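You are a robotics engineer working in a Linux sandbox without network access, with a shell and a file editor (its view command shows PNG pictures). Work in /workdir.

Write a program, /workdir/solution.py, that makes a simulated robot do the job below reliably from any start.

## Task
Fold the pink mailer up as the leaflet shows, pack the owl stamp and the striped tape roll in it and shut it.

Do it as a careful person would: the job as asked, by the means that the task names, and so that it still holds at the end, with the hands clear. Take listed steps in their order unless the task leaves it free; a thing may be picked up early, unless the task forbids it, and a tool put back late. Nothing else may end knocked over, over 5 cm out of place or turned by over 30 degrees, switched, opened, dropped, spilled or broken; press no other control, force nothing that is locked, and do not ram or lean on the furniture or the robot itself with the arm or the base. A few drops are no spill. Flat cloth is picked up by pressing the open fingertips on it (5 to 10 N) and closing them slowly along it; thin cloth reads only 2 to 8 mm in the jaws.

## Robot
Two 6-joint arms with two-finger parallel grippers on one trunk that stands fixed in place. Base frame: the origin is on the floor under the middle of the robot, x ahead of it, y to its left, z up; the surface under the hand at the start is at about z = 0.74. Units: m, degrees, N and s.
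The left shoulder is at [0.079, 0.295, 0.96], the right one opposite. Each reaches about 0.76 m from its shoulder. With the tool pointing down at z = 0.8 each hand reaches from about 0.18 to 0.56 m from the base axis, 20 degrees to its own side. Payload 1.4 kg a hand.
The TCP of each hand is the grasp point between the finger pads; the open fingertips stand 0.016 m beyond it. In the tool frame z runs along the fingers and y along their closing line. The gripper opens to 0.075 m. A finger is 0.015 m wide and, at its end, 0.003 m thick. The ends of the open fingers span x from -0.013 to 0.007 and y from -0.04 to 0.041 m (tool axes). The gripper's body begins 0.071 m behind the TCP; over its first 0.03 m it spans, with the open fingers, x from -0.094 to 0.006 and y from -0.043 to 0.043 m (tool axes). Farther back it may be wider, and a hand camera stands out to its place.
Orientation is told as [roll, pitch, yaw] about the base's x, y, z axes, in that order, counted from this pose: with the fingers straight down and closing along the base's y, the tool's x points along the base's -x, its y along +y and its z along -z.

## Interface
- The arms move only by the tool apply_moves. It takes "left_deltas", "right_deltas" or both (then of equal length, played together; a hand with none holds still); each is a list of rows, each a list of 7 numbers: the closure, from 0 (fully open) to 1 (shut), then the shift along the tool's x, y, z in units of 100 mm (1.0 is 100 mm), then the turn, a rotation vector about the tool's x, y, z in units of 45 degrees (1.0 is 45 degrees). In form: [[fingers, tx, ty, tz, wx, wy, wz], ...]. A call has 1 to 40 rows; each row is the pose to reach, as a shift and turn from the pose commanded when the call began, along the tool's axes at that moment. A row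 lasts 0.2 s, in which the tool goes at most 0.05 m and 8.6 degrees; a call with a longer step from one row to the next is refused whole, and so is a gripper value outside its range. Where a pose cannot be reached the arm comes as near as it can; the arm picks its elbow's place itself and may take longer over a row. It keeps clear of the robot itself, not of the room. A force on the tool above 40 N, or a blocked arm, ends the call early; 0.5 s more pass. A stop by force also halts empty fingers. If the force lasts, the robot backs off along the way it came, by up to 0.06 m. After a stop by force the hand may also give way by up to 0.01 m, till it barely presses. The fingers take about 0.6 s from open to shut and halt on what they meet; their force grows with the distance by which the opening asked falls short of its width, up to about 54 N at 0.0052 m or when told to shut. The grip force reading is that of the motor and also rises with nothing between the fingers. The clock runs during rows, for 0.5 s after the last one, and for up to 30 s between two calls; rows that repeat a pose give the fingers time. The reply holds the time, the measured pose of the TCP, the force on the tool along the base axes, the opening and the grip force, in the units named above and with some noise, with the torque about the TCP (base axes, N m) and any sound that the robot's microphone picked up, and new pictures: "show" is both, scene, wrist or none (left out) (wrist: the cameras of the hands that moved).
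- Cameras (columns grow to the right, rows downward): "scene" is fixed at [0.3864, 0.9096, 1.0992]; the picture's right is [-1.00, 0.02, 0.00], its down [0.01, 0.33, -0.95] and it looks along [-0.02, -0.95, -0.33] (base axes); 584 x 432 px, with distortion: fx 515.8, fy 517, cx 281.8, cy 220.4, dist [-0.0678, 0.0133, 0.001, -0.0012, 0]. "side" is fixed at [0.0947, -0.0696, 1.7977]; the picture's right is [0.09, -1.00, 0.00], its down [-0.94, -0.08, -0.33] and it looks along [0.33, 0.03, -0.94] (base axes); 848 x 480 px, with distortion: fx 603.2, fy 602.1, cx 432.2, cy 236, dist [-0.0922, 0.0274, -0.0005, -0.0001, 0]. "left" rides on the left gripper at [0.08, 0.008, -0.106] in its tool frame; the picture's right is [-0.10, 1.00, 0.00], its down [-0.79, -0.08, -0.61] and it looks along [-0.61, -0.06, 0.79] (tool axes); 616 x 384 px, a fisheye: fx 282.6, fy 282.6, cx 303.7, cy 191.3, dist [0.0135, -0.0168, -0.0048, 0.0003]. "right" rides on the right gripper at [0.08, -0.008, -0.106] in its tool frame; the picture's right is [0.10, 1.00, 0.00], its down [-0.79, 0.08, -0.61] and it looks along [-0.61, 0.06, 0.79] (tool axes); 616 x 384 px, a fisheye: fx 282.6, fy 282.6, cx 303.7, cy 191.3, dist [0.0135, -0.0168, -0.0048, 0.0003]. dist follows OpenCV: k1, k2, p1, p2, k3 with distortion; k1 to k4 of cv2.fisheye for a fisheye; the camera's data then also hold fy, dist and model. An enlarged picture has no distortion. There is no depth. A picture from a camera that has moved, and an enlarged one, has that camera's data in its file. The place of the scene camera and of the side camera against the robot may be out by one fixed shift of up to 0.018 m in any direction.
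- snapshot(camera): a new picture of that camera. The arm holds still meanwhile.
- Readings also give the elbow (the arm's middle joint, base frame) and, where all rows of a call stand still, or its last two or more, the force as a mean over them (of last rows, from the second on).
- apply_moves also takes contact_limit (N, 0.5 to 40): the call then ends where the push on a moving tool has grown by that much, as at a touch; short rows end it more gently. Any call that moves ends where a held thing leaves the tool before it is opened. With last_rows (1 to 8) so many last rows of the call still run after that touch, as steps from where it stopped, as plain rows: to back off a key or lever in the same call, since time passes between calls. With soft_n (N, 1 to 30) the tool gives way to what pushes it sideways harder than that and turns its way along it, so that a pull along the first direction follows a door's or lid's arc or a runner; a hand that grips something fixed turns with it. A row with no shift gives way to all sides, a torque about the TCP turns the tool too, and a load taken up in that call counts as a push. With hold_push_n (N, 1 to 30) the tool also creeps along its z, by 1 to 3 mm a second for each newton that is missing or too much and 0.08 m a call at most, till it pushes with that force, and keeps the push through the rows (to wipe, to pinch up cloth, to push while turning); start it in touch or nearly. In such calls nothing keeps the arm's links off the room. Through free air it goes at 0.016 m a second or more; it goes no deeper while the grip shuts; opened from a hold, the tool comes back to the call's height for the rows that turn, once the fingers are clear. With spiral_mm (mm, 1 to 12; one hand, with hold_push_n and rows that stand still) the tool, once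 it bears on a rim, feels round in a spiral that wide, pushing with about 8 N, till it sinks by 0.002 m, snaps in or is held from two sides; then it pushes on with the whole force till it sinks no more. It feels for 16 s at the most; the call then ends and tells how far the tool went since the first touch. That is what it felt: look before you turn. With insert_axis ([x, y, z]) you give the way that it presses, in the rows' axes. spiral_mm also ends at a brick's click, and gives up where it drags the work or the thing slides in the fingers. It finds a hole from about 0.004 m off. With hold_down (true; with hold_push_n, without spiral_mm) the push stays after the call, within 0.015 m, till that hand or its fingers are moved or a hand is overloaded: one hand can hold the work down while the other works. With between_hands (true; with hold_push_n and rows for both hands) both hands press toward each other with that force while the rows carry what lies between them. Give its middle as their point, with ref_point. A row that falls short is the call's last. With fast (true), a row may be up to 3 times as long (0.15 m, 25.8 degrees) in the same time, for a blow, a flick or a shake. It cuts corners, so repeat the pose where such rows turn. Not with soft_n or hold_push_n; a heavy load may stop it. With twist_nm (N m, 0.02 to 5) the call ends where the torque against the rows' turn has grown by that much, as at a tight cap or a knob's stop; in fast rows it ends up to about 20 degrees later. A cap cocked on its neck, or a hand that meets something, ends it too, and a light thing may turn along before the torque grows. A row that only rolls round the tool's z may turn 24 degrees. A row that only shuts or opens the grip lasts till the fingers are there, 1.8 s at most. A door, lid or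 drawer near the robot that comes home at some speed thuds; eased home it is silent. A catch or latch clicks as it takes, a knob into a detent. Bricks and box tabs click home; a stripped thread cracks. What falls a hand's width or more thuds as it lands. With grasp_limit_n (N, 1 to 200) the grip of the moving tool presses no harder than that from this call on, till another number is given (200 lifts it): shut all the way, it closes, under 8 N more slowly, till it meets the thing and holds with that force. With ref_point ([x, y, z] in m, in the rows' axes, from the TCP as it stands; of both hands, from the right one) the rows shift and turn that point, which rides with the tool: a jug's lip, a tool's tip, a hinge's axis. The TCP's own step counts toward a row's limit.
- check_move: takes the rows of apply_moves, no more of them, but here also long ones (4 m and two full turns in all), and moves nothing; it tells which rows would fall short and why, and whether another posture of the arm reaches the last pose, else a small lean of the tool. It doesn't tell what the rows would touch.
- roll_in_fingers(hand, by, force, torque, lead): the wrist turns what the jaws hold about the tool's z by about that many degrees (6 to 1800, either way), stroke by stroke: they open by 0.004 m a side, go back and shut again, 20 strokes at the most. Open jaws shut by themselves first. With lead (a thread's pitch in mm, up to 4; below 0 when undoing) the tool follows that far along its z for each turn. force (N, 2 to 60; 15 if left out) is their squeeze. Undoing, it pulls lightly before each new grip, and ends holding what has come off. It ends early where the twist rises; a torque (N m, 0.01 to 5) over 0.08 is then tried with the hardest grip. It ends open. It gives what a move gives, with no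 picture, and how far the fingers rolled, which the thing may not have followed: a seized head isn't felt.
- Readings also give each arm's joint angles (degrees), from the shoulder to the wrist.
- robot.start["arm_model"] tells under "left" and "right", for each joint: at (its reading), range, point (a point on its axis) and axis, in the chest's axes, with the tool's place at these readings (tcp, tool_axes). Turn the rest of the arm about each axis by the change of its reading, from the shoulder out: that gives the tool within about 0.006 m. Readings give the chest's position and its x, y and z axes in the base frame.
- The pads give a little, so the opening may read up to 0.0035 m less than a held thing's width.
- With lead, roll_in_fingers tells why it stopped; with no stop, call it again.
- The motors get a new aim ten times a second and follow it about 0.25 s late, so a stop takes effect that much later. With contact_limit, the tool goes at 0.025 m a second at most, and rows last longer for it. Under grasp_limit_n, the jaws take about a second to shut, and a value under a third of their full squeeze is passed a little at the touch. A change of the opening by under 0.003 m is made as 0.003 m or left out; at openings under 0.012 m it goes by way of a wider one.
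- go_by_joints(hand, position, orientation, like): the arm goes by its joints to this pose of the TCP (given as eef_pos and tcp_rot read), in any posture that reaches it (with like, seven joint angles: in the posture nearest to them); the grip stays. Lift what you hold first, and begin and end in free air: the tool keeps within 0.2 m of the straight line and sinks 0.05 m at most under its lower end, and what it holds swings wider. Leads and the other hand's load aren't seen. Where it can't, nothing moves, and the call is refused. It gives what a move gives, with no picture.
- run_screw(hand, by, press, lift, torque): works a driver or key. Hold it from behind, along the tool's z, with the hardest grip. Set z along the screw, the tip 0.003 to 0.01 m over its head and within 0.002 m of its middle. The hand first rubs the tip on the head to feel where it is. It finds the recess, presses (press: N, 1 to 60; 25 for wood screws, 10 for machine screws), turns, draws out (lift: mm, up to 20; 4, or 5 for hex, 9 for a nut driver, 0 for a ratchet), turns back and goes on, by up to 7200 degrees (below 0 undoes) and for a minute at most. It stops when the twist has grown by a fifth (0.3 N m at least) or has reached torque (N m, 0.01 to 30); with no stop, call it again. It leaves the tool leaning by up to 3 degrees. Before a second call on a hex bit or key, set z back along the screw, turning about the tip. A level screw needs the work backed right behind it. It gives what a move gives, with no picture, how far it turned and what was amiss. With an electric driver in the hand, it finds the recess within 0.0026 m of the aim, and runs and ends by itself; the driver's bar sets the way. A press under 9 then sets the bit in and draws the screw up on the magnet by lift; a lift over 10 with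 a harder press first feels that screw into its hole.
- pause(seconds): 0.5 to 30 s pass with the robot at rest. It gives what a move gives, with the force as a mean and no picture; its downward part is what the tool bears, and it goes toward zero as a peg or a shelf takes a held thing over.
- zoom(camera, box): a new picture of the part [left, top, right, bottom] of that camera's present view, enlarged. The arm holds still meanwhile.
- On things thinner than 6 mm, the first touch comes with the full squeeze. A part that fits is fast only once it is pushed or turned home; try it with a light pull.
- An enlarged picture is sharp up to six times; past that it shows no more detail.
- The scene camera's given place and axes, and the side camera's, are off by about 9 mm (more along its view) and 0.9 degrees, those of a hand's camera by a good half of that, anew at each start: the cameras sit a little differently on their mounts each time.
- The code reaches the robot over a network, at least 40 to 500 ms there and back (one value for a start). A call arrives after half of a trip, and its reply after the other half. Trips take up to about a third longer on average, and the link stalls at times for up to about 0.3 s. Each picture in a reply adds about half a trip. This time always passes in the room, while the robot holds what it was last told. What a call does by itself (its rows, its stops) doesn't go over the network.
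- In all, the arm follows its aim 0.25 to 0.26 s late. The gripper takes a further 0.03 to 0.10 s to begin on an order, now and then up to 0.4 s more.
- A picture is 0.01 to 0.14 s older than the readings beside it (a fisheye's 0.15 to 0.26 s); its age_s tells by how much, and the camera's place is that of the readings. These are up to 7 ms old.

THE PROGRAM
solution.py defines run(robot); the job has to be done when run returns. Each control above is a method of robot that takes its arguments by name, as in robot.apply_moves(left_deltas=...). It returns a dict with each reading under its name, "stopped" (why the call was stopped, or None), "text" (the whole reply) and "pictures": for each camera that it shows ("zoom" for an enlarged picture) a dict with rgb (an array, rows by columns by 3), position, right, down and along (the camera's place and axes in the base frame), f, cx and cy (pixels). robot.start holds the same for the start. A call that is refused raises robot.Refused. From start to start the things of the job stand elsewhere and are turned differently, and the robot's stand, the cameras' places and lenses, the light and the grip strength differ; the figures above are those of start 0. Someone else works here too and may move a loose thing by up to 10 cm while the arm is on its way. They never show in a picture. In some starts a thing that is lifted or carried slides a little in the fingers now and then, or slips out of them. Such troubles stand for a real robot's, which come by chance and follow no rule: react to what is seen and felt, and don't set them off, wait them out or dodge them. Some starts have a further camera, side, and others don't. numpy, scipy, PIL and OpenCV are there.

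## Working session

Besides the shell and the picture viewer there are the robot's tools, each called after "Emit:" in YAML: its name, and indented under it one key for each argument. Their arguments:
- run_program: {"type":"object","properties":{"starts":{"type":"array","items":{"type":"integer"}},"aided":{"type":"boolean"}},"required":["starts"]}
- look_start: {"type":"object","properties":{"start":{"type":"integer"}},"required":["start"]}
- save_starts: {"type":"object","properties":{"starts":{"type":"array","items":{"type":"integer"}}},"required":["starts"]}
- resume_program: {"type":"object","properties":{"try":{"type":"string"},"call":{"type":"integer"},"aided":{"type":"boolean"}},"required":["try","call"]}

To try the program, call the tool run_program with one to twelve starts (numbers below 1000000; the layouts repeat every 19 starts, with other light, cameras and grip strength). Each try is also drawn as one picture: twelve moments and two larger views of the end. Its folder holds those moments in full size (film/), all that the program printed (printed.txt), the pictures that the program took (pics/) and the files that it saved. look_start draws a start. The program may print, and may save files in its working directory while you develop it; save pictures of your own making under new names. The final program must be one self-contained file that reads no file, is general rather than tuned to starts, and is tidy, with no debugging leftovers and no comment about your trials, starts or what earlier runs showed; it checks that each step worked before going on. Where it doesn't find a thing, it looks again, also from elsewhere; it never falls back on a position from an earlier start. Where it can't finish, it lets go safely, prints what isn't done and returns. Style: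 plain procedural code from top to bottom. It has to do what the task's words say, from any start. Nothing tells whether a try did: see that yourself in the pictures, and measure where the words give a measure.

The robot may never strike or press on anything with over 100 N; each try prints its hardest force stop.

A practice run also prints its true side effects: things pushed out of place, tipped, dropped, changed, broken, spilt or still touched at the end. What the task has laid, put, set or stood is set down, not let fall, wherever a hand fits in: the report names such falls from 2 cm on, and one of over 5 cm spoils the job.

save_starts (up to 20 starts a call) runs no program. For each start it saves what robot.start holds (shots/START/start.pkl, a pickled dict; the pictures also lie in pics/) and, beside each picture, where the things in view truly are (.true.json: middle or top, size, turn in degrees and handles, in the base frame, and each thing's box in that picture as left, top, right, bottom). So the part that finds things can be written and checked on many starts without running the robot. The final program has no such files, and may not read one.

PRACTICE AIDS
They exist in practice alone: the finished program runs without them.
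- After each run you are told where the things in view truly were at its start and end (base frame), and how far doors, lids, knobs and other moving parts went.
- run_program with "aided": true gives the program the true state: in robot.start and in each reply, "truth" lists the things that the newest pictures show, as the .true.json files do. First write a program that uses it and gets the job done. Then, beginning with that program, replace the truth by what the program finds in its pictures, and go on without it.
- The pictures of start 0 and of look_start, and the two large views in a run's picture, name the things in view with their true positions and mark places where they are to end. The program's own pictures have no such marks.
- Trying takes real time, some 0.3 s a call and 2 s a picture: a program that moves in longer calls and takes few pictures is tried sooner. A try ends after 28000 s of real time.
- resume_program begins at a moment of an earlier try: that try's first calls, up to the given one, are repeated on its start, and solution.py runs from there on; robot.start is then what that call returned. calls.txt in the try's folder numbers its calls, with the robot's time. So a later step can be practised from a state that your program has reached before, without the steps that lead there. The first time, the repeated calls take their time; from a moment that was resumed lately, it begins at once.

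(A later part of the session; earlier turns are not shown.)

```bash
cd /workdir/dev/n; cat ops.py
```

```text
# ---------------------------------------------------------------- handling the card

CARD = 2 * HALF
CREASE_STIFFNESS = 1.9
LEANS = range(-30, 41, 10)
PARKED = {'left': np.array([-80, -5, 85, 80, 90, -85.]), 'right': np.array([-32, -5, 85, 80, 90, -85.])}


def park(h):
    travel(h, PARKED[h], 0.)


def look(*cameras, **where):
    return observe([picture(name, **where) for name in cameras if name in HANDS or name in S.fixed])


def approach(o):
    """Brings a hand to the first waypoint of an option, has it look from there and lays the waypoints out anew."""
    other = OTHER[o.hand]
    go_line(o)  #D
    if not S.holding[other] and arm_room(o.balls, balls_now(other)[:1]) < 0.03:
        park(other)
    travel(o.hand, o.ways[0])
    look(o.hand)
    o.ways = o.again()[0] or o.ways


def crease(name):
    """A flap's hinge, the way it points when unfolded, the way it rises and its axis, in the mailer's frame."""
    p = PANELS[name]
    M = panel_frames(np.eye(4), S.angles)[p.parent]
    return apply(M, p.hinge), M[:3, :3] @ p.out, M[:3, 2], M[:3, :3] @ p.axis


def kept(angle):
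    """The fold that a crease keeps after it was bent this far."""
    return 0.575 * max(angle - 9, 0)


def moment(name, angle):
    """What it takes to hold a crease at this angle."""
    if name == 'front wall':
        return 0.22 * ramp(angle - S.angles[name], 0, 12)
    return CREASE_STIFFNESS * PANELS[name].width * np.radians(max(0, angle - max(S.angles[name], kept(angle))))


def grip_for(gap):
    return float(np.clip(1 - gap / (2 * HALF_OPEN), 0, 1))


def press_ways(spot, across, grip, sign, lean, force):
    """Two fingertips come down on flat card and press it."""
    R = frame(rot(across, lean) @ -UP, sign * np.cross(across, UP))
    tip = corner(R, -UP) * [1, 0, 1]
    ways = [way(spot + z * UP, R, grip, tip) for z in (0.05, 0.012, CARD)]
    return ways + [pushing(ways[-1], -force * UP)], abs(lean) * 1e-4


def clamp_ways(name, spot, sign, lean, force, most=180):
    """The fingers take an upright panel by its faces, from above, and press it down."""
    hinge, out, up, axis = crease(name)
    along, normal = rot(axis, S.angles[name]) @ out, rot(axis, S.angles[name]) @ up
    R = frame(rot(normal, lean) @ -along, sign * axis)
    place = hinge + spot + (PANELS[name].length - 0.023) * along
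    ways = [way(place + z * along, R, 0.55) for z in (0.05, 0.034, 0)] + [way(place, R, 1.), way(place, R, 1., force=-force * along)]
    back = rot(axis, min(0, most - S.angles[name]))
    return ways + [way(hinge + back @ (place - hinge), back @ R, 1., force=-force * along - 0.4 * min(8, max(0, S.angles[name] - most)) * normal)], abs(lean) * 1.2e-4


def clamps(name, spots, force, *swept, most=180):
    return options(clamp_ways, product([name], spots, (1, -1), range(-60, 61, 15), [force], [most]), obstacles([name], *swept), card_points([name]))


def hold(o):
    approach(o)
    settle(o.hand, o.ways[1], 0.002)
    follow(0.005, rest=1, **{o.hand: o.ways[2:]})
    S.holding[o.hand] = o.ways[-2::-1]
    line('hold', o.hand, o.ways[1].point)  #D


def let_go(h):
    ways, S.holding[h] = S.holding[h], None
    follow(0.01, **{h: ways})


def carry_ways(name, spot, sign, lean, path):
    ways, cost = clamp_ways(name, spot, sign, lean, 0)
    held, path = ways[3], [np.linalg.inv(S.box) @ M for M in path]

    def at(M, w):
        return way(apply(M @ w.pose, w.point), M[:3, :3] @ w.pose[:3, :3], w.grip)

    return ways[:4] + [at(M, held) for M in path] + [at(path[-1], w) for w in ways[2::-1]], cost


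def carry(handles, places):
    """Slides the mailer through some places by an upright panel."""
    path, found = [S.box], []
    for place in places:
        begin, n = path[-1], 1 + int(np.divide(apart(path[-1], place), [0.02, 8]).max())
        path += [blend(begin, place, (i + 1) / n) for i in range(n)]
    for name, spot in handles:
        near = obstacles([name])
        for o in options(carry_ways, product([name], [spot], (1, -1), range(-30, 31, 15), [path]), obstacles(PANELS)):
            o.room = min(o.room, thing_room(o.balls[:4], near, PAST_TIPS) + 0.006)
            found.append(o)
    o = best(found)
    approach(o)
    h, ways = o.hand, o.ways
    settle(h, ways[1], 0.002)
    follow(0.006, rest=1, **{h: ways[2:4]})
    before = true_pose(h)
    follow(0.008, 3, **{h: ways[4:-3]})
    settle(h, ways[-4], 0.003)
    after = true_pose(h)
    line('carried', h, TIP)  #D
    follow(0.01, **{h: ways[-3:]})
    R = rotv(logr(after[:3, :3] @ before[:3, :3].T) * UP)
    S.box = T((apply(after, TIP) - R @ apply(before, TIP)) * [1, 1, 0], R) @ S.box
    print('  box by hand', S.box[:2, 3].round(3), np.degrees(logr(S.box[:3, :3]))[2].round(1))  #D
    S.tb = tbox()  #D
    loosen(0.006, 3)
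    look(h, 'scene')


def flip_ways(name, spot, sign, lean, behind, turn=45, press=17):
    hinge, out, _, axis = crease(name)
    span = PANELS[name].length + behind
    grip = grip_for(span + 0.005)
    R = rot(axis, -np.degrees(CARD / span) - 0.5) @ frame(rot(out, lean) @ -UP, sign * axis)
    finger = -np.sign(R[:, 1] @ out)
    tip = np.array([corner(R, -UP)[0], finger * HALF_OPEN * (1 - grip), 0.016])
    place = hinge + spot - behind * out + HALF * UP
    ways = [way(place + z * UP, R, grip, tip) for z in (0.06, 0.005, -0.003)]
    ways.append(way(place + 0.25 * span * out - 0.002 * UP, R, grip, tip - 0.25 * span * finger * V, -press * UP))
    tip = tip * [1, 0, 1] + finger * (span / 2 + 0.001) * V
    ways += [way(place - 0.001 * out, rot(axis, a) @ R, grip, tip, -press * UP) for a in np.linspace(3, turn, 8)]
    return ways + [shifted(ways[-1], 0.04 * (UP - ways[-1].pose[:3, 2]))], abs(lean) * 1e-4


def flip(name, spots, behind=0.008, squeeze=11):
    """One finger presses behind a flat flap's crease, the other grips its edge, and the hand tips the flap up."""
    o = best(options(flip_ways, product([name], spots, (1, -1), LEANS, [behind]), obstacles()))
    approach(o)
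    h, ways = o.hand, o.ways
    settle(h, ways[1])
    follow(0.003, rest=1, **{h: ways[2]})
    follow(0.005, rest=1, **{h: ways[3]})
    line('press', h, ways[1].point, h, ways[1].point * [1, -1, 1])  #D
    for w in ways[3:-1]:
        w.grip += 0.25
    follow(rest=1, limit=squeeze, **{h: ways[3]})
    follow(0.01, 3, **{h: ways[4:-1]})
    line('turn', h, ways[4].point)  #D
    R, wide = ways[-2].pose[:3, :3], min(S.last[h + '_opening'] / 2 + 0.004, HALF_OPEN)
    tip = ways[-2].point * [1, 0, 1] + np.sign(ways[-2].point[1]) * wide * V
    free = way(in_box(h, tip - np.sign(tip[1]) * 0.004 * V), R, grip_for(2 * wide), tip)
    follow(rest=1, limit=200, **{h: pushing(free, -6 * UP)})
    follow(**{h: [shifted(free, z * UP) for z in (0.015, 0.06)]})
    line('off', h, tip)  #D


def sweep_ways(name, spot, tilt, lean, roll, end):
    """The shut fingers get under a raised flap, lift its edge with their side and push it over with their tip."""
    hinge, out, up, axis = crease(name)
    length, begin = PANELS[name].length, S.angles[name]
    R = frame(-up - np.tan(np.radians(tilt)) * out + np.tan(np.radians(lean)) * axis, -out) @ rot(UP, roll)
    tip = corner(np.eye(3), R.T @ rot(axis, 90 - tilt) @ up)
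    shank = unit(np.array([0.0065 if tip[0] > 0.004 else tip[0] * 1.2, tip[1] * 2.2, 0]) - tip)
    rise = R @ shank
    steep = np.degrees(np.arctan2(rise @ up, rise @ out))
    floor = 0.002 + (R @ (tip - corner(R, -up))) @ up
    ways = []
    for a in np.linspace(begin, end, 2 + int((end - begin) / 8)):
        along, normal = rot(axis, a) @ out, rot(axis, a) @ up
        if a < steep:
            deep = np.clip((length * along @ up - floor) / (rise @ up), 0.003, 0.013)
            point, radius, push = tip + shank * deep, length, rot(axis, steep) @ up
        else:
            point, radius, push = corner(R, normal), length - 0.013, normal
        ways.append(way(hinge + spot + radius * along - HALF * normal, R, 1., point, moment(name, a) / radius * push / (push @ normal)))
    ways = [shifted(ways[0], 0.02 * out + 0.035 * up), shifted(ways[0], 0.015 * out + 0.002 * up), *ways]
    return ways if steep < 70 else None, steep * 2e-4 + abs(lean) * 1e-4


def plan_sweep(name, spots, end, holds):
    choices = product([name], spots, (25, 35, 45), range(-30, 31, 15), range(-90, 91, 30), [end])
    swept = [card_points(carried(name), **{name: a}) for a in (70, 100, 130, 150, 165)]
    return best(options(sweep_ways, choices, obstacles(carried(name))),
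                options(press_ways, [(*spot, sign, lean, 17) for spot, sign, lean in product(holds, (1, -1), range(-20, 21, 10))], obstacles((), *swept)))


def sweep(name, spots, end, holds):
    """Folds a raised flap far over while the other hand holds the blank down."""
    o, helper = plan_sweep(name, spots, end, holds)
    hold(helper)
    approach(o)
    h, ways = o.hand, o.ways
    settle(h, ways[1], 0.0015)
    track(h, ways[2:])
    if name == 'front wall':  #D
        hinge, out, up, axis = crease(name)  #D
        w = ways[-1]; at = apply(w.pose, w.point) - hinge  #D
        for a in (5, 10, 15, 20, 25, 29):  #D
            follow(0.004, rest=1, **{h: way(hinge + rot(axis, a) @ at, w.pose[:3, :3], 1., w.point, min(12, 5 + a) * unit(-up - 0.35 * out))})  #D
            line('hard %s' % np.round((hinge + rot(axis, a) @ at) * 1000), h, w.point, helper.hand, TIP); print('    ', S.last[h + '_wrist_force'], S.last[helper.hand + '_wrist_force'])  #D
            if np.linalg.norm(push(h)) > 26: break  #D
        for _ in range(2):  #D
            note(S.robot.pause(seconds=15)); line('wait', h, w.point)  #D
    S.trim[h] *= 0
    back = [pushing(w, w.force * t) for w, t in zip(ways[::-1], np.linspace(1, 0, 1 + int((end - kept(end) + 12) / 8)))]
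    hinge, out, up, axis = crease(name)
    follow(0.008, **{h: back + [shifted(back[-1], 0.015 * out + 0.01 * up), shifted(back[-1], 0.03 * out + 0.06 * up)]})
    expect(name, kept(end), 8)
    line('back', h, TIP)  #D
    let_go(helper.hand)
    look(h, 'scene')


def curl_ways(name, spot, radius, sign, lean):
    """One open finger takes a flap round its upright crease; then both pinch it against the panel that it hangs on."""
    hinge, out, up, axis = crease(name)
    rising = axis * np.sign(axis @ UP)
    c, s = cs(lean)
    R = frame(-c * rising - s * out, sign * (c * out - s * rising))
    finger, ways = np.sign(R[:, 1] @ up), []
    ahead = R.T @ -out * 0.018 * np.tan(np.radians(max(0, 41 - lean))) * (sign > 0)
    for a in [*np.arange(S.angles[name], 150, 12), 158]:
        along, normal = rot(axis, a) @ out, rot(axis, a) @ up
        place = hinge + spot * rising + radius * along - HALF * normal
        grip = grip_for(radius + 0.018 if a < 100 else (place - hinge) @ up + HALF + 0.003 * ramp(a, 140, 100))
        push = moment(name, a) / radius * normal
        ways.append(way(place, R, grip, corner(R, normal, grip, finger) + ahead * ramp(a, 0, 25), push if a < 100 else (push @ out) * out))
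    ways.append(way(hinge + spot * rising - radius * out + 0.003 * up, R, 1., corner(R, -out) * [1, 0, 1] + ahead))
    behind = shifted(ways[0], (0.018 * cs(min(S.angles[name], 0))[1] - 0.011) * up)
    return [shifted(behind, -0.03 * R[:, 2] - 0.015 * up), shifted(behind, -0.015 * R[:, 2] - 0.005 * up), behind, *ways], 0.3 * np.linalg.norm(ahead)


def plan_curl(name, spot, radius, held, holds, force):
    choices = [(name, spot, radius, sign, lean) for sign, lean in product((1, -1), range(0, 91, 15))]
    swept = [card_points([name], **{name: a}) for a in (45, 90, 135, 172)]
    touched = [name, PANELS[name].parent, held]
    return best(options(curl_ways, choices, obstacles(touched), np.concatenate([card_points(touched), *swept])), clamps(held, holds, force, *swept, most=84 if held == 'front wall' else 180))


def curl(name, spot, radius, held, holds, force):
    """Folds a flap on an upright panel right over while the other hand steadies the panel."""
    o, helper = plan_curl(name, spot, radius, held, holds, force)
    hold(helper)
    look(helper.hand, 'scene')
    approach(o)
    h, ways = o.hand, o.ways
    follow(0.01, **{h: ways[1]})
    settle(h, ways[2], 0.002)
    track(h, ways[3:-1])
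    follow(0.005, rest=3, **{h: ways[-1]})
    line('pinched', h, ways[-1].point, helper.hand, TIP)  #D
    S.trim[h] *= 0
    back = [pushing(w, NO_FORCE) for w in ways[-2:8:-1]]
    follow(0.008, **{h: back + [shifted(back[-1], -0.07 * back[-1].pose[:3, 2])]})
    expect(name, 100, 8)
    let_go(helper.hand)
    look(h, 'scene')


def raise_ways(side, lean, fold, end, press=9):
    """The hand takes a back ear and turns the back wall up by it."""
    ear = side + ' back ear'
    hinge, out, up, axis = crease(ear)
    along, back = rot(axis, fold) @ out, np.cross(up, U)
    c, s = cs(lean)
    R = frame(-c * along - s * back, -back)
    place = hinge + 0.076 * back + 0.024 * along
    free = rot(axis, S.angles[ear]) @ out
    ways = [way(hinge + 0.076 * back + r * free, R, 0.5) for r in (0.07, 0.056)] + [way(place, R, 0.5), way(place, R, 1.)]
    hinge, out, up, axis = crease('back wall')
    for a in np.linspace(S.angles['back wall'], end, 10)[1:]:
        turn = rot(axis, a - S.angles['back wall'])
        pose = T(hinge - turn @ hinge, turn) @ ways[3].pose
        lever = np.interp(a, [50, 87], [0.06, moment('back wall', 87) / press])
        at = hinge + SIDE[side] * 0.085 * U - lever * V
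        ways.append(way(at, pose[:3, :3], 1., apply(np.linalg.inv(pose), at), -moment('back wall', a) / lever * UP))
    return ways, 0.


def raisings(side, leans, end):
    moving = carried('back wall')
    found = options(raise_ways, product([side], leans, (100, 88, 76), [end]), obstacles(moving))
    raised = cKDTree(card_points(moving, **{'back wall': end}))
    for o in found:
        o.room = min(o.room, thing_room(o.balls[-1:], raised, PAST_HAND))
    return found


def raise_wall(o, end):
    approach(o)
    h, ways = o.hand, o.ways
    settle(h, ways[1], 0.002)
    follow(0.005, rest=1, **{h: ways[2:4]})
    line('clamped', h, TIP)  #D
    follow(0.008, 3, rest=1, **{h: ways[4:]})
    line('raised %s' % np.round(apply(ways[-1].pose, TIP) * 1000), h, TIP)  #D
    expect('back wall', end, 4)


def free_ear(h):
    """Opens a hand where it stands and draws it back along its fingers."""
    S.trim[h] *= 0
    here = np.linalg.inv(S.box) @ true_pose(h)
    free = way(apply(here, TIP), here[:3, :3], S.grip[h])
    follow(0.005, **{h: free})
    free.grip = 0.5
    follow(0.008, **{h: [free, free, shifted(free, -0.035 * here[:3, 2]), shifted(free, -0.05 * here[:3, 2] + 0.01 * UP)]})
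    S.holding[h] = None


def side_panels(side):
    return [side + k for k in (' outer wall', ' wall top', ' inner wall')]


# Stages of rolling a side: steps, the three folds, the finger's place on the inner wall, its push and the hand's tilt.
ROLL = [(2, 2, 9, 36, 0.047, 1.5, 45), (5, 48, 10, 36, 0.047, 1.2, 24), (4, 88, 3, 21, 0.008, 1.8, 20), (2, 92, 15, 36, 0.008, 9, 15),
        (6, 91, 102, 38, 0.010, 10, 9), (2, 90, 70, 27, 0.014, 4, 15), (2, 88, 64, 25, 0.05, 1.5, 15), (2, 90, 88, 32, 0.052, 2.8, 3),
        (3, 90, 96, 61, 0.054, 2.8, -6), (2, 90, 79, 89, 0.054, 0, -3), (2, 90, 70, 110, 0.054, 0, 0)]
SCRAPE = 5
DOUBLE_WALL = (0.0098, 0.0094, 0.0101, 0.009)


def side_ways(side, spot, sign, lean, steepest):
    """One finger lifts a side flap and takes it over the ears; the other comes down outside, and both pinch the double wall."""
    names, (outer, _, inner) = side_panels(side), [PANELS[k] for k in side_panels(side)]
    out, axis = outer.out, outer.axis
    upright, ways = frame(rot(out, lean) @ -UP, sign * axis), []
    finger = -np.sign(upright[:, 1] @ out)
    stages = [np.array([*[S.angles[k] for k in names], 0.047, 0, 45])]
    for steps, *stage in ROLL:
        stages += list(np.linspace(stages[-1], stage, steps + 1)[1:])
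    for *folds, radius, force, tilt in stages:
        M, total = panel_frames(np.eye(4), {**S.angles, **dict(zip(names, folds))})[names[2]], sum(folds)
        R, normal = rot(axis, -min(tilt, steepest)) @ upright, M[:3, 2]
        edge, shank = apply(M, inner.hinge + spot + inner.length * out - HALF * UP), unit([0, 0.2 * finger, -1])
        if R @ shank @ normal > 0 and total < 90:
            floor = 0.002 + R @ (corner(R, normal) - corner(R, -UP)) @ UP
            place, along = edge, shank * np.clip((edge[2] - floor) / (R @ shank)[2], 0.003, inner.length - radius)
        else:
            place, along = edge - (inner.length - radius) * M[:3, :3] @ out, 0
        grip = grip_for((outer.hinge - place) @ out / abs(R[:, 1] @ out) + np.interp(total, [185, 205, 250, 270], [0.01, 0.003, 0.002, 0.002]))
        ways.append(way(place, R, grip, corner(R, normal, grip, finger) + along, force * (normal if total < 180 else normal * UP)))
    ways[-1].grip = grip_for(DOUBLE_WALL[0])
    ways.append(pushing(ways[-1], -9 * UP))
    return [shifted(ways[0], 0.02 * out + 0.035 * UP), shifted(ways[0], 0.018 * out + 0.002 * UP), *ways], abs(lean) * 5e-5


def side_options(side, **angles):
    choices = product([side], [k * V for k in (-0.028, -0.014, 0, 0.014)], (1, -1), range(-30, 31, 10), (30, 45))
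    things = obstacles(side_panels(side) + [side + ' front ear', side + ' back ear'], **angles)
    return options(side_ways, choices, things)


def roll_side(o):
    approach(o)
    h, ways = o.hand, o.ways
    settle(h, ways[1], 0.0015)
    track(h, ways[2:-SCRAPE], 0.004)
    S.trim[h] *= 0.3
    S.clicks = 0
    for w in ways[-SCRAPE:-1]:
        follow(0.004, 3, rest=1, **{h: w})
        line('scrape %s g%.1f' % (np.round(apply(w.pose, w.point) * 1000), S.last[h + '_grasp_force']), h, w.point)  #D
    seat_tab(h, ways[-1].pose[:3, :3])


def seat_tab(h, R):
    """The fingers slide down the loosely pinched double wall till its tab clicks into the slot."""
    S.trim[h] *= 0
    flat, low = in_box(h) * [1, 1, 0], corner(R, -UP)
    for i, gap in enumerate(DOUBLE_WALL):
        if i or in_box(h, low)[2] < 0.014:
            top = way(flat + 0.028 * UP, R, grip_for(0.016))
            follow(0.006, **{h: [way(in_box(h), R, top.grip), top]})
            follow(rest=2, **{h: way(flat + 0.028 * UP, R, grip_for(gap))})
        begin = in_box(h)[2]
        for force in (4, 7, 10, 13):
            follow(0.004, rest=1, **{h: way(flat + (begin - 0.007) * UP, R, grip_for(gap), force=-force * UP)})
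            line('slide %.1f %d g%.1f' % (gap * 1000, force, S.last[h + '_grasp_force']), h, TIP)  #D
            if in_box(h)[2] < begin - 0.007:
                break
        follow(0.01, **{h: way(in_box(h), R, grip_for(gap), force=-2 * UP)})
        if S.clicks:
            break
    free = way(in_box(h), R, grip_for(0.024))
    follow(0.01, **{h: [free, free, shifted(free, 0.075 * UP)]})


def top_presses(side):
    spots = [SIDE[side] * 0.083 * U + k * V + 0.064 * UP for k in (-0.025, 0, 0.02)]
    return options(press_ways, product(spots, [V], [0.75], (1, -1), (-10, 0, 10), [15]), obstacles(side_panels(side)))


def press_top(side):
    o = best(top_presses(side))
    hold(o)
    let_go(o.hand)
    for name in side_panels(side):
        expect(name, 90, 1)


def bend_ways(spot, sign, lean, turn, end=122):
    """The hand takes the tuck flap and turns it over, bearing down on the lid; it opens, and one finger presses the flap on."""
    ways, cost = clamp_ways('tuck flap', spot, sign, lean, 0)
    hinge, out, up, axis = crease('tuck flap')
    fold = apply(np.linalg.inv(ways[3].pose), hinge + spot)
    ways, held = ways[:4], ways[3].pose[:3, :3]
    for a in np.linspace(S.angles['tuck flap'], turn, 8):
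        R = rot(axis, a - S.angles['tuck flap']) @ held
        ways.append(way(hinge + spot + 0.004 * ramp(a, 0, 20) * up, R, 1., fold, -5 * out - 1.5 * ramp(a, 0, 20) * up))
    finger = -np.sign(held[:, 1] @ up)

    def on_flap(a, gap, force):
        along, normal = rot(axis, a) @ out, rot(axis, a) @ up
        tip = corner(R, -(rot(axis, turn) @ out), grip_for(gap), finger) * [1, 0, 1] + finger * gap / 2 * V
        return way(hinge + spot + 0.015 * up + 0.039 * along - HALF * normal, R, grip_for(gap), tip, force * (-out - 0.3 * up))

    ways += [on_flap(a, 0.04, 4.5) for a in np.linspace(turn + 2, end + 9, 7)]
    ways += [on_flap(a, 0.04, force) for a, force in ((end - 10, 3), (end - 30, 1.5))] + [on_flap(55, 0.07, 0)]
    return ways + [shifted(ways[-1], 0.012 * out - 0.045 * R[:, 2])], cost + (90 - turn) * 3e-4


def plan_bend():
    return best(options(bend_ways, product([k * U for k in (-0.04, 0, 0.04)], (1, -1), range(-60, 61, 15), (60, 75)), obstacles(['tuck flap'])))


def bend_tuck():
    o = plan_bend()
    approach(o)
    h, ways = o.hand, o.ways
    settle(h, ways[1], 0.002)
    follow(0.005, rest=1, **{h: ways[2:4]})
    follow(0.004, 3, **{h: ways[4:12]})
    line('turned', h, ways[11].point)  #D
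    track(h, ways[12:19])
    note(S.robot.pause(seconds=20))
    line('waited', h, ways[18].point)  #D
    S.trim[h] *= 0
    follow(0.008, **{h: ways[19:]})
    expect('tuck flap', kept(128), 8)
    look(h, 'scene')


def on_lid(lid, tuck, name, v):
    """A point on the outside of the lid or of the tuck flap, with the lid this far over from upright."""
    return apply(panel_frames(np.eye(4), {**S.angles, 'lid': lid + 90 - S.angles['back wall'], 'tuck flap': tuck})[name], v * V)


def close_ways(spot, sign, lean, reach):
    """One fingertip presses the tuck flap down; the other meets the lid, and both pinch them into a roof and lead it in."""
    upright, ways = frame(rot(V, lean) @ -UP, sign * U), []
    rear = np.sign(upright[:, 1] @ V)
    lid, tuck = S.angles['lid'] + S.angles['back wall'] - 90, S.angles['tuck flap']

    def tips(place, tilt, gap, down, finger):
        R = rot(U, tilt) @ upright
        return way(place + spot, R, grip_for(gap), [corner(upright, -UP)[0], finger * gap / 2, 0.016], -down * UP)

    stages = [(lid, tuck, 0), (lid + 4, tuck + 12, 1.5), (18, 92, 2.5), (20, 105, 3), (21, 116, 3), (23, 127, 3), (31, 128, 3), (39, 128, 2.5),
              (47, 127, 2.5), (54, 123, 2.5), (60, 118, 2.5), (65, 113, 2.5)]
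    for a, t, down in stages:
        front = on_lid(a, t, 'tuck flap', 0.2535)
        span = on_lid(a, t, 'lid', 0.2135 - reach) - front
        tilt, gap = np.degrees(np.arctan2(span @ UP, span @ V)), np.linalg.norm(span) + 0.012 * ramp(t, 105, 80)
        ways.append(tips(front, max(tilt, -14), min(0.075, gap), down, -rear))
    for a, share in ((68, 0.7), (76, 0.4), (84, 0.1), (90, 0)):
        ways.append(tips(on_lid(a, 0, 'lid', 0.2135 - reach), tilt * share, 0.072, 5, rear))
    return [shifted(ways[0], 0.035 * UP), shifted(ways[0], 0.008 * UP), *ways], abs(lean) * 1e-4


def plan_close():
    return best(options(close_ways, product([k * U for k in (-0.015, 0, 0.015)], (1, -1), range(-30, 31, 15), [0.045]), obstacles(carried('lid') + ['front wall'])))


def close_lid():
    o = plan_close()
    approach(o)
    h, ways = o.hand, o.ways
    settle(h, ways[1], 0.002)
    track(h, ways[2:8], 0.004)
    mark('pinched')  #D
    track(h, ways[8:], 0.004)
    S.trim[h] *= 0
    follow(rest=2, **{h: pushing(ways[-1], -10 * UP)})
    line('pressed', h, ways[-1].point)  #D
    follow(0.01, **{h: [pushing(ways[-1], NO_FORCE), shifted(ways[-1], 0.06 * UP)]})
    line('off', h, TIP)  #D
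    expect('lid', 90, 6)
    expect('tuck flap', 90, 6)
    look(h, 'scene')
```

```bash
cd /workdir/dev/n; cat find.py plans.py dbg.py e1.py fake.py dry.py lib.py
```

```text
# ---------------------------------------------------------------- finding things

def cue(view, colour):
    """A picture that is 1 where a colour shows, -1 where another does and 0 where the robot is in the way."""
    pic = view.pic
    logs = np.log(cv2.GaussianBlur(pic['rgb'].astype(np.float32), (0, 0), 0.8) + 6)
    tones = logs - logs[..., 1:2] * [1, 0, 1]
    wood = tones[(tones[..., 0] - tones[..., 2] > 0.4) & (tones[..., 0] + tones[..., 2] < 0.24) & (tones[..., 1] > 4.2)]
    red, light, blue = np.moveaxis(tones - np.median(np.r_[wood[::7], np.tile([0.31, 4.9, -0.32], (100, 1))], 0), 2, 0)
    ink = ramp(cv2.morphologyEx(light, cv2.MORPH_BLACKHAT, np.ones((45, 45))), 0.45, 0.8) * ramp(np.abs(red), 0.45, 0.35)
    timber = ramp(blue, 0.2, 0.08) * ramp(red, 0.35, 0.25) * ramp(light, -1.2, -0.8)
    share = {'pink': ramp(blue, 0.2, 0.3) * ramp(red, -0.14, -0.06) * ramp(red, 0.56, 0.44) * ramp(light, -1.4, -1.1),
             'white': ramp(blue, 0.08, 0.18) * ramp(red, -0.04, -0.12) * ramp(red, -0.5, -0.4) * ramp(light, -0.8, -0.5),
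             'teal': ramp(red, -0.34, -0.5) * ramp(light, -1.4, -1.1),
             'wood': timber,
             'wood against ink': (1 - ink) * (1 + timber) / 2}[colour]
    _, blobs = cv2.connectedComponents(view.features[..., 3].astype(np.uint8))
    hidden = (np.isin(blobs, np.r_[blobs[0], blobs[-1], blobs[:, 0], blobs[:, -1]]) & (blobs > 0)).astype(np.uint8)
    ahead = (view.arms - view.camera[:3, 3]) @ view.camera[:3, 2]
    for at, radius, far in zip(project(pic, view.camera, view.arms), np.tile(BALL_RADII, 2), ahead):
        if far > radius + 0.1:
            cv2.circle(hidden, tuple(int(x) for x in at), int(pic['f'] * (radius + 0.008) / far), 1, -1)
    hidden[[0, -1]] = hidden[:, [0, -1]] = 1
    return ((2 * share - 1) * (1 - hidden)).astype(np.float32)


def flat_pose(x, y, yaw):
    return T([x, y, TABLE], rot(UP, yaw))


def flat_place(M):
    return np.array([*M[:2, 3], np.degrees(np.arctan2(M[1, 0], M[0, 0]))])


def shape_scores(views, cues, shape, places):
    """For each view and place, how well the shape's inner dots show its colour and its outer dots don't."""
    dots, (c, s) = np.r_[shape.inside, shape.outside], cs(places[:, 2:])
    points = np.stack([places[:, :1] + c * dots[:, 0] - s * dots[:, 1], places[:, 1:2] + s * dots[:, 0] + c * dots[:, 1], TABLE + dots[:, 2] + 0 * c], -1)
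    weights = np.r_[[1 / len(shape.inside)] * len(shape.inside), [-1 / max(1, len(shape.outside))] * len(shape.outside)]
    return np.array([sample(image, project(view.pic, view.camera, points.reshape(-1, 3)).reshape(len(places), -1, 2)) @ weights
                     for view, image in zip(views, cues)]) / np.abs(weights).sum()


def locate(views, shape, middle, span, count=1500):
    """The place (x, y, yaw) within a span where a shape shows best, and its score in each view."""
    dice, cues = np.random.default_rng(0), [cue(view, shape.colour) for view in views]
    places, spread = np.r_[[middle], middle + span * dice.uniform(-1, 1, (count, 3))], np.array(span) / count ** (1 / 3)
    for keep in (30, 20, 12, 8, 5, 4, 3, 1):
        scores = shape_scores(views, cues, shape, places)
        top = np.argsort(-scores.sum(0), kind='stable')[:keep]
        found = places[top[0]], scores[:, top[0]]
        places = np.r_[places[top], np.repeat(places[top], 300 // keep, 0) + spread * dice.normal(size=(300 // keep * keep, 3))]
        spread = spread * 0.7
    return found


def grid(xs, ys, zs):
    return np.array(list(product(xs, ys, zs)), float)


def border(half_x, half_y, z):
    t = np.linspace(-1, 1, 9)
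    return np.r_[grid(t * half_x, (-half_y, half_y), [z]), grid((-half_x, half_x), t * half_y, [z])]


def ring(radius, z):
    return np.c_[radius * np.array(cs(np.arange(0, 360, 15))).T, np.full(24, z)]


def make_shapes():
    face = grid(np.linspace(-0.018, 0.018, 13), np.linspace(-0.0225, 0.0225, 16), [0.023])
    owl = (np.hypot(face[:, 0], np.minimum(face[:, 1] + 0.006, 0)) < 0.0105) & (face[:, 1] < 0.0145)
    eyes = np.abs(face[:, 1] - 0.008) < 0.004
    easel = T([0, 0, 0], rot(V, -LEAFLET[2]))
    shapes = {'owl stamp': ('wood against ink', face[~owl], face[owl & ~eyes]),
              'tape roll': ('teal', np.r_[ring(0.0175, 0.022), ring(0.0225, 0.022)], np.r_[ring(0.013, 0.022), ring(0.007, 0.022)]),
              'tray': ('white', np.r_[border(0.055, 0.085, 0.007), border(0.042, 0.075, 0.004)], np.r_[border(0.068, 0.098, 0.002), border(0.08, 0.11, 0)]),
              'leaflet': ('white', *[apply(easel, np.concatenate([border(LEAFLET[0] / 2 + m, LEAFLET[1] / 2 + m, 0) for m in ms]) + LEAFLET[0] / 2 * U)
                                     for ms in ((-0.005, -0.015, -0.05), (0.008, 0.03))])}
    return {k: SimpleNamespace(colour=colour, inside=inside, outside=outside) for k, (colour, inside, outside) in shapes.items()}


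def mailer_shape(without=()):
    """The mailer as it is folded now; what lies flat is ringed by bare table."""
    frames, inside, outside = panel_frames(np.eye(4), S.angles), [], []
    for name in PANELS:
        if name not in without:
            inside.append(apply(frames[name], PANELS[name].dots[::17]))
    M = np.array(list(frames.values()))[EDGE_PANEL]
    rim = np.cross(EDGE_ALONG, UP)
    for by, dots in ((-0.004, inside), (0.008, outside)):
        P = np.einsum('nij,nj->ni', M[:, :3, :3], EDGE_POINTS + by * rim) + M[:, :3, 3]
        keep = (EDGE_CREASE == 0) & ~np.isin(EDGE_PANEL, [list(PANELS).index(k) for k in without])
        if by > 0:
            keep &= (P[:, 2] < 0.004) & ~covered(frames, np.array([0, 0, 5.]), P - 0.004 * UP, -1, 1)
        dots.append(P[keep][::6])
    return SimpleNamespace(colour='pink', inside=np.concatenate(inside), outside=outside[0] if len(outside[0]) > 20 else outside[0][:0])


LEAFLET = (0.3, 0.42, 60)
SHAPES = make_shapes()


def find_mailer(views, span, count=1500, without=()):
    """Searches for the mailer round its last known place, in all views and then in each, and takes that into the filter."""
    shape = mailer_shape(without)
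    place, _ = locate(views, shape, flat_place(S.box), span, count)
    S.box, top = flat_pose(*place), 0.
    for view in views:
        own, (score,) = locate([view], shape, place, (0.06, 0.06, 8), 600)
        view.guess = np.linalg.inv(flat_pose(*own)) @ view.camera if score > 0.4 else None
        top = max(top, score)
    loosen(0.03, 6)
    return top, observe([view for view in views if view.guess is not None], (200, 100, 14, 9, 6, 4, 3))
EAR=0.0775
def ear_holds(s): return [(-s*u*U+0.083*V,a,0.6) for u in (0.,0.03) for a in (U,V)]
FRONT=('front wall',[k*U for k in (-.045,-.025,.025,.045)],134,[(u*U+0.032*V,U,0.6) for u in (-.04,0,.04)])
def ear_args(side): return (side+' front ear',0.0856,0.033,'front wall',[-SIDE[side]*k*U for k in (.022,.04)],12)
def wing_args(side): return (side+' lid wing',0.1745,0.038,'tuck flap',[-SIDE[side]*k*U for k in (0,.02,.04)],2)
def side_holds(done):
    outer=done+' outer wall'
    return clamps('front wall',[SIDE[done]*k*U for k in (.02,.045)],10)+options(clamp_ways,product([outer],[k*V for k in (-.02,0,.02)],(1,-1),range(-60,61,15),[10]),obstacles(side_panels(done)+[done+' front ear',done+' back ear']))


# ---------------------------------------------------------------- DEBUG
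import pickle, time, base64, zlib
np.set_printoptions(formatter={'all':lambda x:'%g'%x},linewidth=200)
class D: said={}; marks={}; log={}; truth={}; k=0; cheat=True; calls=0; pics=True
_note=note
def note(r):
    _note(r); D.calls+=1
    for t in r.get('truth') or []: D.truth[t['name']]=t
    D.log[D.calls]=dict(r={k:v for k,v in r.items()},state=state())
    msg=[x for x in r['text'].split('\n') if not re.match(r'(time_s|stops so far|left_|right_|chest|(left|right) joints allow|zoom|picture|a new|the picture)',x)]
    if any(msg) and 'left_eef_pos' in r and not r.get('pictures'): print('   MSG',D.calls,[m[:170] for m in msg])
    return r
def state(): return pickle.dumps({k:v for k,v in vars(S).items() if k not in ('robot','last','fixed','arm')})
def dump(): pickle.dump(D.log,open('log.pkl','wb')); pickle.dump(D.marks,open('marks.pkl','wb'))
def tang(): return {k:D.truth['pink mailer '+k]['now'] for k in HINGES if 'pink mailer '+k in D.truth}
def tbox():
    t=D.truth['pink mailer']; return T([*t['centre'][:2],TABLE],rot(UP,t['yaw']))
def short(k): return ''.join(w[0] for w in k.split())
def push(h):
    q=joints(h); M,ax,pt=fk(h,q); dq=np.radians(ik(h,S.command[h])[0]-ik(h,reading(h))[0])
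    J=np.cross(ax[0],apply(M[0],TIP)-pt[0]); w=1/np.array([.5,.5,.5,.1,.1,.1])
    return S.box[:3,:3].T@np.linalg.lstsq(J*w[:,None],STIFFNESS*dq*w,rcond=None)[0]
def line(tag,*hp):
    s='%d %s t%.0f'%(D.calls,tag,S.last['time_s'])
    for h,p in zip(hp[::2],hp[1::2]): s+=' %s%s F%s o%.1f'%(h[0],np.round(in_box(h,p)*1000,1),np.round(push(h),1),S.last[h+'_opening']*1000)
    if 'pink mailer' in D.truth:
        t=D.truth['pink mailer']; s+=' box %.0f,%.0f,%g,%g'%(t['centre'][0]*1000,t['centre'][1]*1000,t['yaw'],t['tilt'])
    now=tang(); every='MARK' in tag
    print(s,*['%s=%g'%(short(k),a) for k,a in now.items() if (abs(a)>0.9 if every else abs(a-D.said.get(k,0))>0.45)]); D.said.update({k:a for k,a in now.items() if every or abs(a-D.said.get(k,0))>0.45})
def draw(v,k=2):
    im=cv2.resize(v.pic['rgb'][:,:,::-1],None,fx=k,fy=k,interpolation=cv2.INTER_CUBIC); e=visible_edges(v,S.box,S.angles)
    if len(e.at):
        off,w=match_edges(v,e,3)
        for q,o,ww in zip(e.at,off,w): cv2.circle(im,tuple(((q+0.5)*k-0.5).round().astype(int)),1,(0,255,0) if ww>0 and abs(o)<1.5 else (255,0,0),-1)
    return im
def cheat():
    for k,a in tang().items():
        if abs(a-S.angles[k])>1: expect(k,a,1)
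    e=np.linalg.inv(getattr(S,'tb',tbox()))@tbox(); S.tb=tbox()
    if apart(e,np.eye(4))[0]>0.006 or apart(e,np.eye(4))[1]>3: print('   box moved',np.round(e[:2,3]*1000,1),round(apart(e,np.eye(4))[1],1)); S.box=S.box@e; loosen(.003,1)
_observe=observe
def observe(views,*a,**kw):
    if D.cheat and D.truth: cheat()
    s=_observe(views,*a,**kw)
    if D.pics:
        for v in views: cv2.imwrite('v%03d_%s.jpg'%(D.calls,v.name),draw(v,2 if v.name in HANDS else 1))
    ta=tang(); bad=['%s:%.0f/%g'%(short(k),S.angles[k],ta[k]) for k in ta if abs(S.angles[k]-ta[k])>2.5]
    line('see %s %.2f %s'%(','.join(v.name for v in views),s,' '.join(bad)))
    return s
def begin(robot):
    if 'SAVED' in globals():
        S.robot=robot; vars(S).update(pickle.loads(zlib.decompress(base64.b64decode(SAVED)))); S.fixed=S.fixed_meta; S.arm=S.arm_saved; D.truth=S.truth_saved; D.calls=SAVED_CALL-1; note(robot.start); return
    set_up(robot); S.box=np.eye(4); D.calls=-1; note(robot.start); S.arm_saved=S.arm
    S.fixed_meta={k:{**p,'rgb':np.zeros((*p['rgb'].shape[:2],0),np.uint8)} for k,p in S.fixed.items()}
    S.box=tbox(); S.room_points=np.array([[2.,0,0]])
    vs=[view_of(k,p,robot.start) for k,p in robot.start['pictures'].items()]
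    observe([v for v in vs if v.name not in HANDS],(20,14,9,6,4,3))
    observe([v for v in vs if v.name in HANDS],(30,24,14,9,6,4,3))
def mark(name):
    S.truth_saved=D.truth; D.marks[name]=(D.calls,state()); del S.truth_saved; line('== MARK '+name+' cpu%.0f'%time.process_time())
def run(robot):
    begin(robot); names=[k for k,_ in STEPS]
    first=names.index(SAVED_MARK)+1 if 'SAVED' in globals() else 0
    try:
        for k,f in STEPS[first:]:
            f(); mark(k)
            if k==globals().get('STOP'): break
    except Trouble as e: print('TROUBLE',e)
    finally: dump()
def go_line(o):
    print('  go',o.hand,'room %.0f/%.0f'%(o.room*1000,S.room*1000),aims(o.hand,o.ways)[0][2].round(),o.again.func.__name__,*[a if isinstance(a,str) else np.round(a,3) for a in o.again.args if not isinstance(a,list)])
def first():
    for h in HANDS: park(h)
    look('left','right','scene')
def place(x,y,yaw,handles=[('left back ear',EAR*V)]): carry(handles,[T([x,y,TABLE],rot(UP,yaw))])
WALL=[('front wall',k*U) for k in (-.04,-.025,.025,.04)]
def r1(side):
    swept=[card_points(carried('back wall'),**{'back wall':a}) for a in (30,60)]
    spots=[(-SIDE[side]*0.12*U+v*V,a,0.6,sign,lean,6) for v in (-.02,0.02) for a in (U,V) for sign in (1,-1) for lean in LEANS]
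    o,helper=best(raisings(side,(5,20,35),60),options(press_ways,spots,obstacles((),*swept)))
    hold(helper); raise_wall(o,60); h=o.hand
    follow(0.008,3,**{h:o.ways[-2:7:-1]}); line('down',h,TIP); free_ear(h); expect('back wall',25,5); look(h,'scene')
def r2(side):
    R=raisings(side,(44,50,56),87); a=S.angles['back wall']; S.angles['back wall']=87
    w,o=best(side_options(OTHER[side]),R); S.angles['back wall']=a
    raise_wall(o,87); S.holding[o.hand]=True; let_go(w.hand); look(o.hand,'scene'); S.next=(w.hand,w.again.args)
def s1():
    h,args=S.next; o=options(side_ways,[('left',-0.014*V,-1,-25,30)],obstacles(PANELS),hands=[h])[0]; roll_side(o); look(h,'scene')
def seat():
    h=S.next[0]; here=np.linalg.inv(S.box)@true_pose(h); S.trim[h]*=0; R=here[:3,:3]; at=in_box(h)
    for gap in (0.0105,0.0098):
        follow(0.006,**{h:[way(at,R,grip_for(0.016)),way(at*[1,1,0]+0.03*UP,R,grip_for(0.016))]})
        follow(0.004,rest=2,**{h:way(at*[1,1,0]+0.03*UP,R,grip_for(gap))}); line('loose g%.1f'%S.last[h+'_grasp_force'],h,TIP)
        for f in (4,8,12,15):
            follow(0.004,rest=1,**{h:way(at*[1,1,0]+0.02*UP,R,grip_for(gap),force=-f*UP)}); line('slide %d g%.1f'%(f,S.last[h+'_grasp_force']),h,TIP)
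            if in_box(h)[2]<0.02: break
        follow(0.01,**{h:way(in_box(h),R,grip_for(gap),force=-2*UP)})
        follow(0.004,rest=1,**{h:way(in_box(h),R,grip_for(0.016))}); line('eased',h,TIP)
def top(side):
    for k,a in zip(side_panels(side),(90,75,105)): expect(k,a,2)
    spots=[(SIDE[side]*0.083*U+v*V+0.064*UP,V,0.75,sign,lean,15) for v in (-.02,0) for sign in (1,-1) for lean in (0,)]
    o=best(options(press_ways,spots,obstacles(side_panels(side)),hands=[S.next[0]])); print(arm_room(o.balls,balls_now(OTHER[o.hand])[:1])); hold(o); let_go(o.hand); line('pressed',o.hand,TIP)
def rel():
    h=S.next[0]; here=np.linalg.inv(S.box)@true_pose(h)
    for g in (0.7,): follow(rest=1,**{h:way(apply(here,TIP),here[:3,:3],g)}); line('open',h,TIP)
    follow(0.01,**{h:way(apply(here,TIP)+0.075*UP,here[:3,:3],0.7)}); line('up',h,TIP)
    look(h,'scene')
def rel2():
    h=OTHER[S.next[0]]; free_ear(h); look(h,'scene')
def s2(side):
    o,helper=best(side_options(side),side_holds(OTHER[side])); hold(helper); roll_side(o); let_go(helper.hand); [expect(k,a,2) for k,a in zip(side_panels(side),(90,80,100))]; look(o.hand,'scene')
STEPS=[('first',first),('s2',None),
 ('place',lambda:place(.42,.10,-115)),
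 ('fsw',lambda:sweep(*FRONT)),
 ('lea',lambda:curl(*ear_args('left'))),
 ('rea',lambda:curl(*ear_args('right'))),
 ('r1',lambda:r1('right')),
 ('r2',lambda:r2('right')),
 ('sd1',s1),('seat',None),('seat2',seat),('rel',rel),('top',lambda:top('left')),('rel2',rel2),('mv2',lambda:place(.385,.09,-92,WALL)),('sd2',lambda:s2('right')),('top2',lambda:press_top('right')),
 ('lwi',lambda:curl(*wing_args('left'))),('rwi',lambda:curl(*wing_args('right'))),
 ('mv3',lambda:place(.38,.09,-115,WALL)),('ben',lambda:bend_tuck()),('clo',lambda:close_lid()),
]
# dry run of solution.py against a perfect kinematic robot: checks planning only
import sys,pickle,json,glob,time
import numpy as np
src=open('/workdir/solution.py').read(); G={}; exec(src,G); S=G['S']; D=G['D']
from scipy.spatial.transform import Rotation as Rot
class Refused(Exception): pass
class Fake:
    Refused=Refused
    def __init__(s,n):
        s.start=pickle.load(open('/workdir/shots/%d/start.pkl'%n,'rb')); tr={}
        for f in glob.glob('/workdir/shots/%d/pics/*.true.json'%n):
            for t in json.load(open(f))['things']: tr[t['name']]=t
        s.start['truth']=list(tr.values()); s.r={k:v for k,v in s.start.items() if k not in('pictures','truth')}; s.r['text']=''; s.r['stopped']=None
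        s.rows=0; s.calls=0
    def apply_moves(s,**k):
        s.r=dict(s.r); n=0
        for h in G['HANDS']:
            if h+'_deltas' in k:
                R=np.array(k[h+'_deltas']); n=len(R); assert n<=40 and R[:,0].min()>=0 and R[:,0].max()<=1,R[:,0]
                M=[np.eye(4)]+[G['T'](r[1:4]/10,G['rotv'](np.radians(r[4:]*45))) for r in R]
                for a,b in zip(M,M[1:]):
                    d=G['apart'](a,b); assert d[0]<=0.05 and d[1]<=8.6,d
                P=S.command[h]@M[-1]; q=G['ik'](h,P)[0]
                s.r[h+'_eef_pos']=P[:3,3]; s.r[h+'_tcp_rot']=Rot.from_matrix(P[:3,:3]*[-1,1,-1]).as_euler('xyz',degrees=True)
                s.r[h+'_joint angles']=np.insert(q,2,0); s.r[h+'_opening']=0.075*(1-R[-1,0])
        s.r['time_s']+=0.2*n+0.6; return s.r
    def pause(s,seconds): return s.r
def setup(n):
    r=Fake(n); D.truth={}; D.pics=False; G['observe']=lambda *a,**k:1.; G['picture']=lambda *a,**k:None; G['dump']=lambda:None
    G['line']=lambda *a:None; G['retrim']=lambda *a:0.; G['scan']=lambda *a:None
    return r
# dry run of the built solution.py (resume or start N) on a perfect robot
exec(open('/workdir/dev/n/fake.py').read())
import os; os.chdir('/tmp')
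r=setup(int(sys.argv[1]) if len(sys.argv)>1 else 6)
if 'SAVED' in G:
    log=pickle.load(open(open('/tmp/resume_from').read()+'/log.pkl','rb')); c=G['SAVED_CALL']
    r.start=log[c]['r']; r.r=dict(pickle.loads(G['zlib'].decompress(G['base64'].b64decode(G['SAVED'])))['last']); r.r['text']=''; r.r['stopped']=None
f0=G['flip']
def flip(name,*a,**k): f0(name,*a,**k); S.angles[name]=16
G['tang']=lambda:S.angles
G['line']=lambda t,*a:print(t,'t%.0f'%S.last['time_s']) if 'MARK' in t else None
tb=G['tbox']; G['tbox']=lambda:S.box if S.box[2,3] else tb()
G.update(flip=flip); G['run'](r)
import sys,pickle,cv2,glob,json,time,numpy as np
for f in('core','model','vis','world','find'): exec(open('/workdir/dev/n/%s.py'%f).read())
np.set_printoptions(precision=2,suppress=True,linewidth=200)
ALL=[*range(19),*range(1019,1038)]
def truth(s):
    tr={}
    for f in glob.glob('/workdir/shots/%d/pics/*.true.json'%s):
        for t in json.load(open(f))['things']: tr[t['name']]=t
    return tr
def start(s):
    st=pickle.load(open('/workdir/shots/%d/start.pkl'%s,'rb')); set_up(SimpleNamespace(start=st)); return {k:view_of(k,p,st) for k,p in st['pictures'].items()},truth(s)
def tp(t): return np.array([*t['centre'][:2],t['yaw']])
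def err(p,t): e=p-tp(t); return np.round([e[0]*1000,e[1]*1000,(e[2]+180)%360-180]).astype(int)
```

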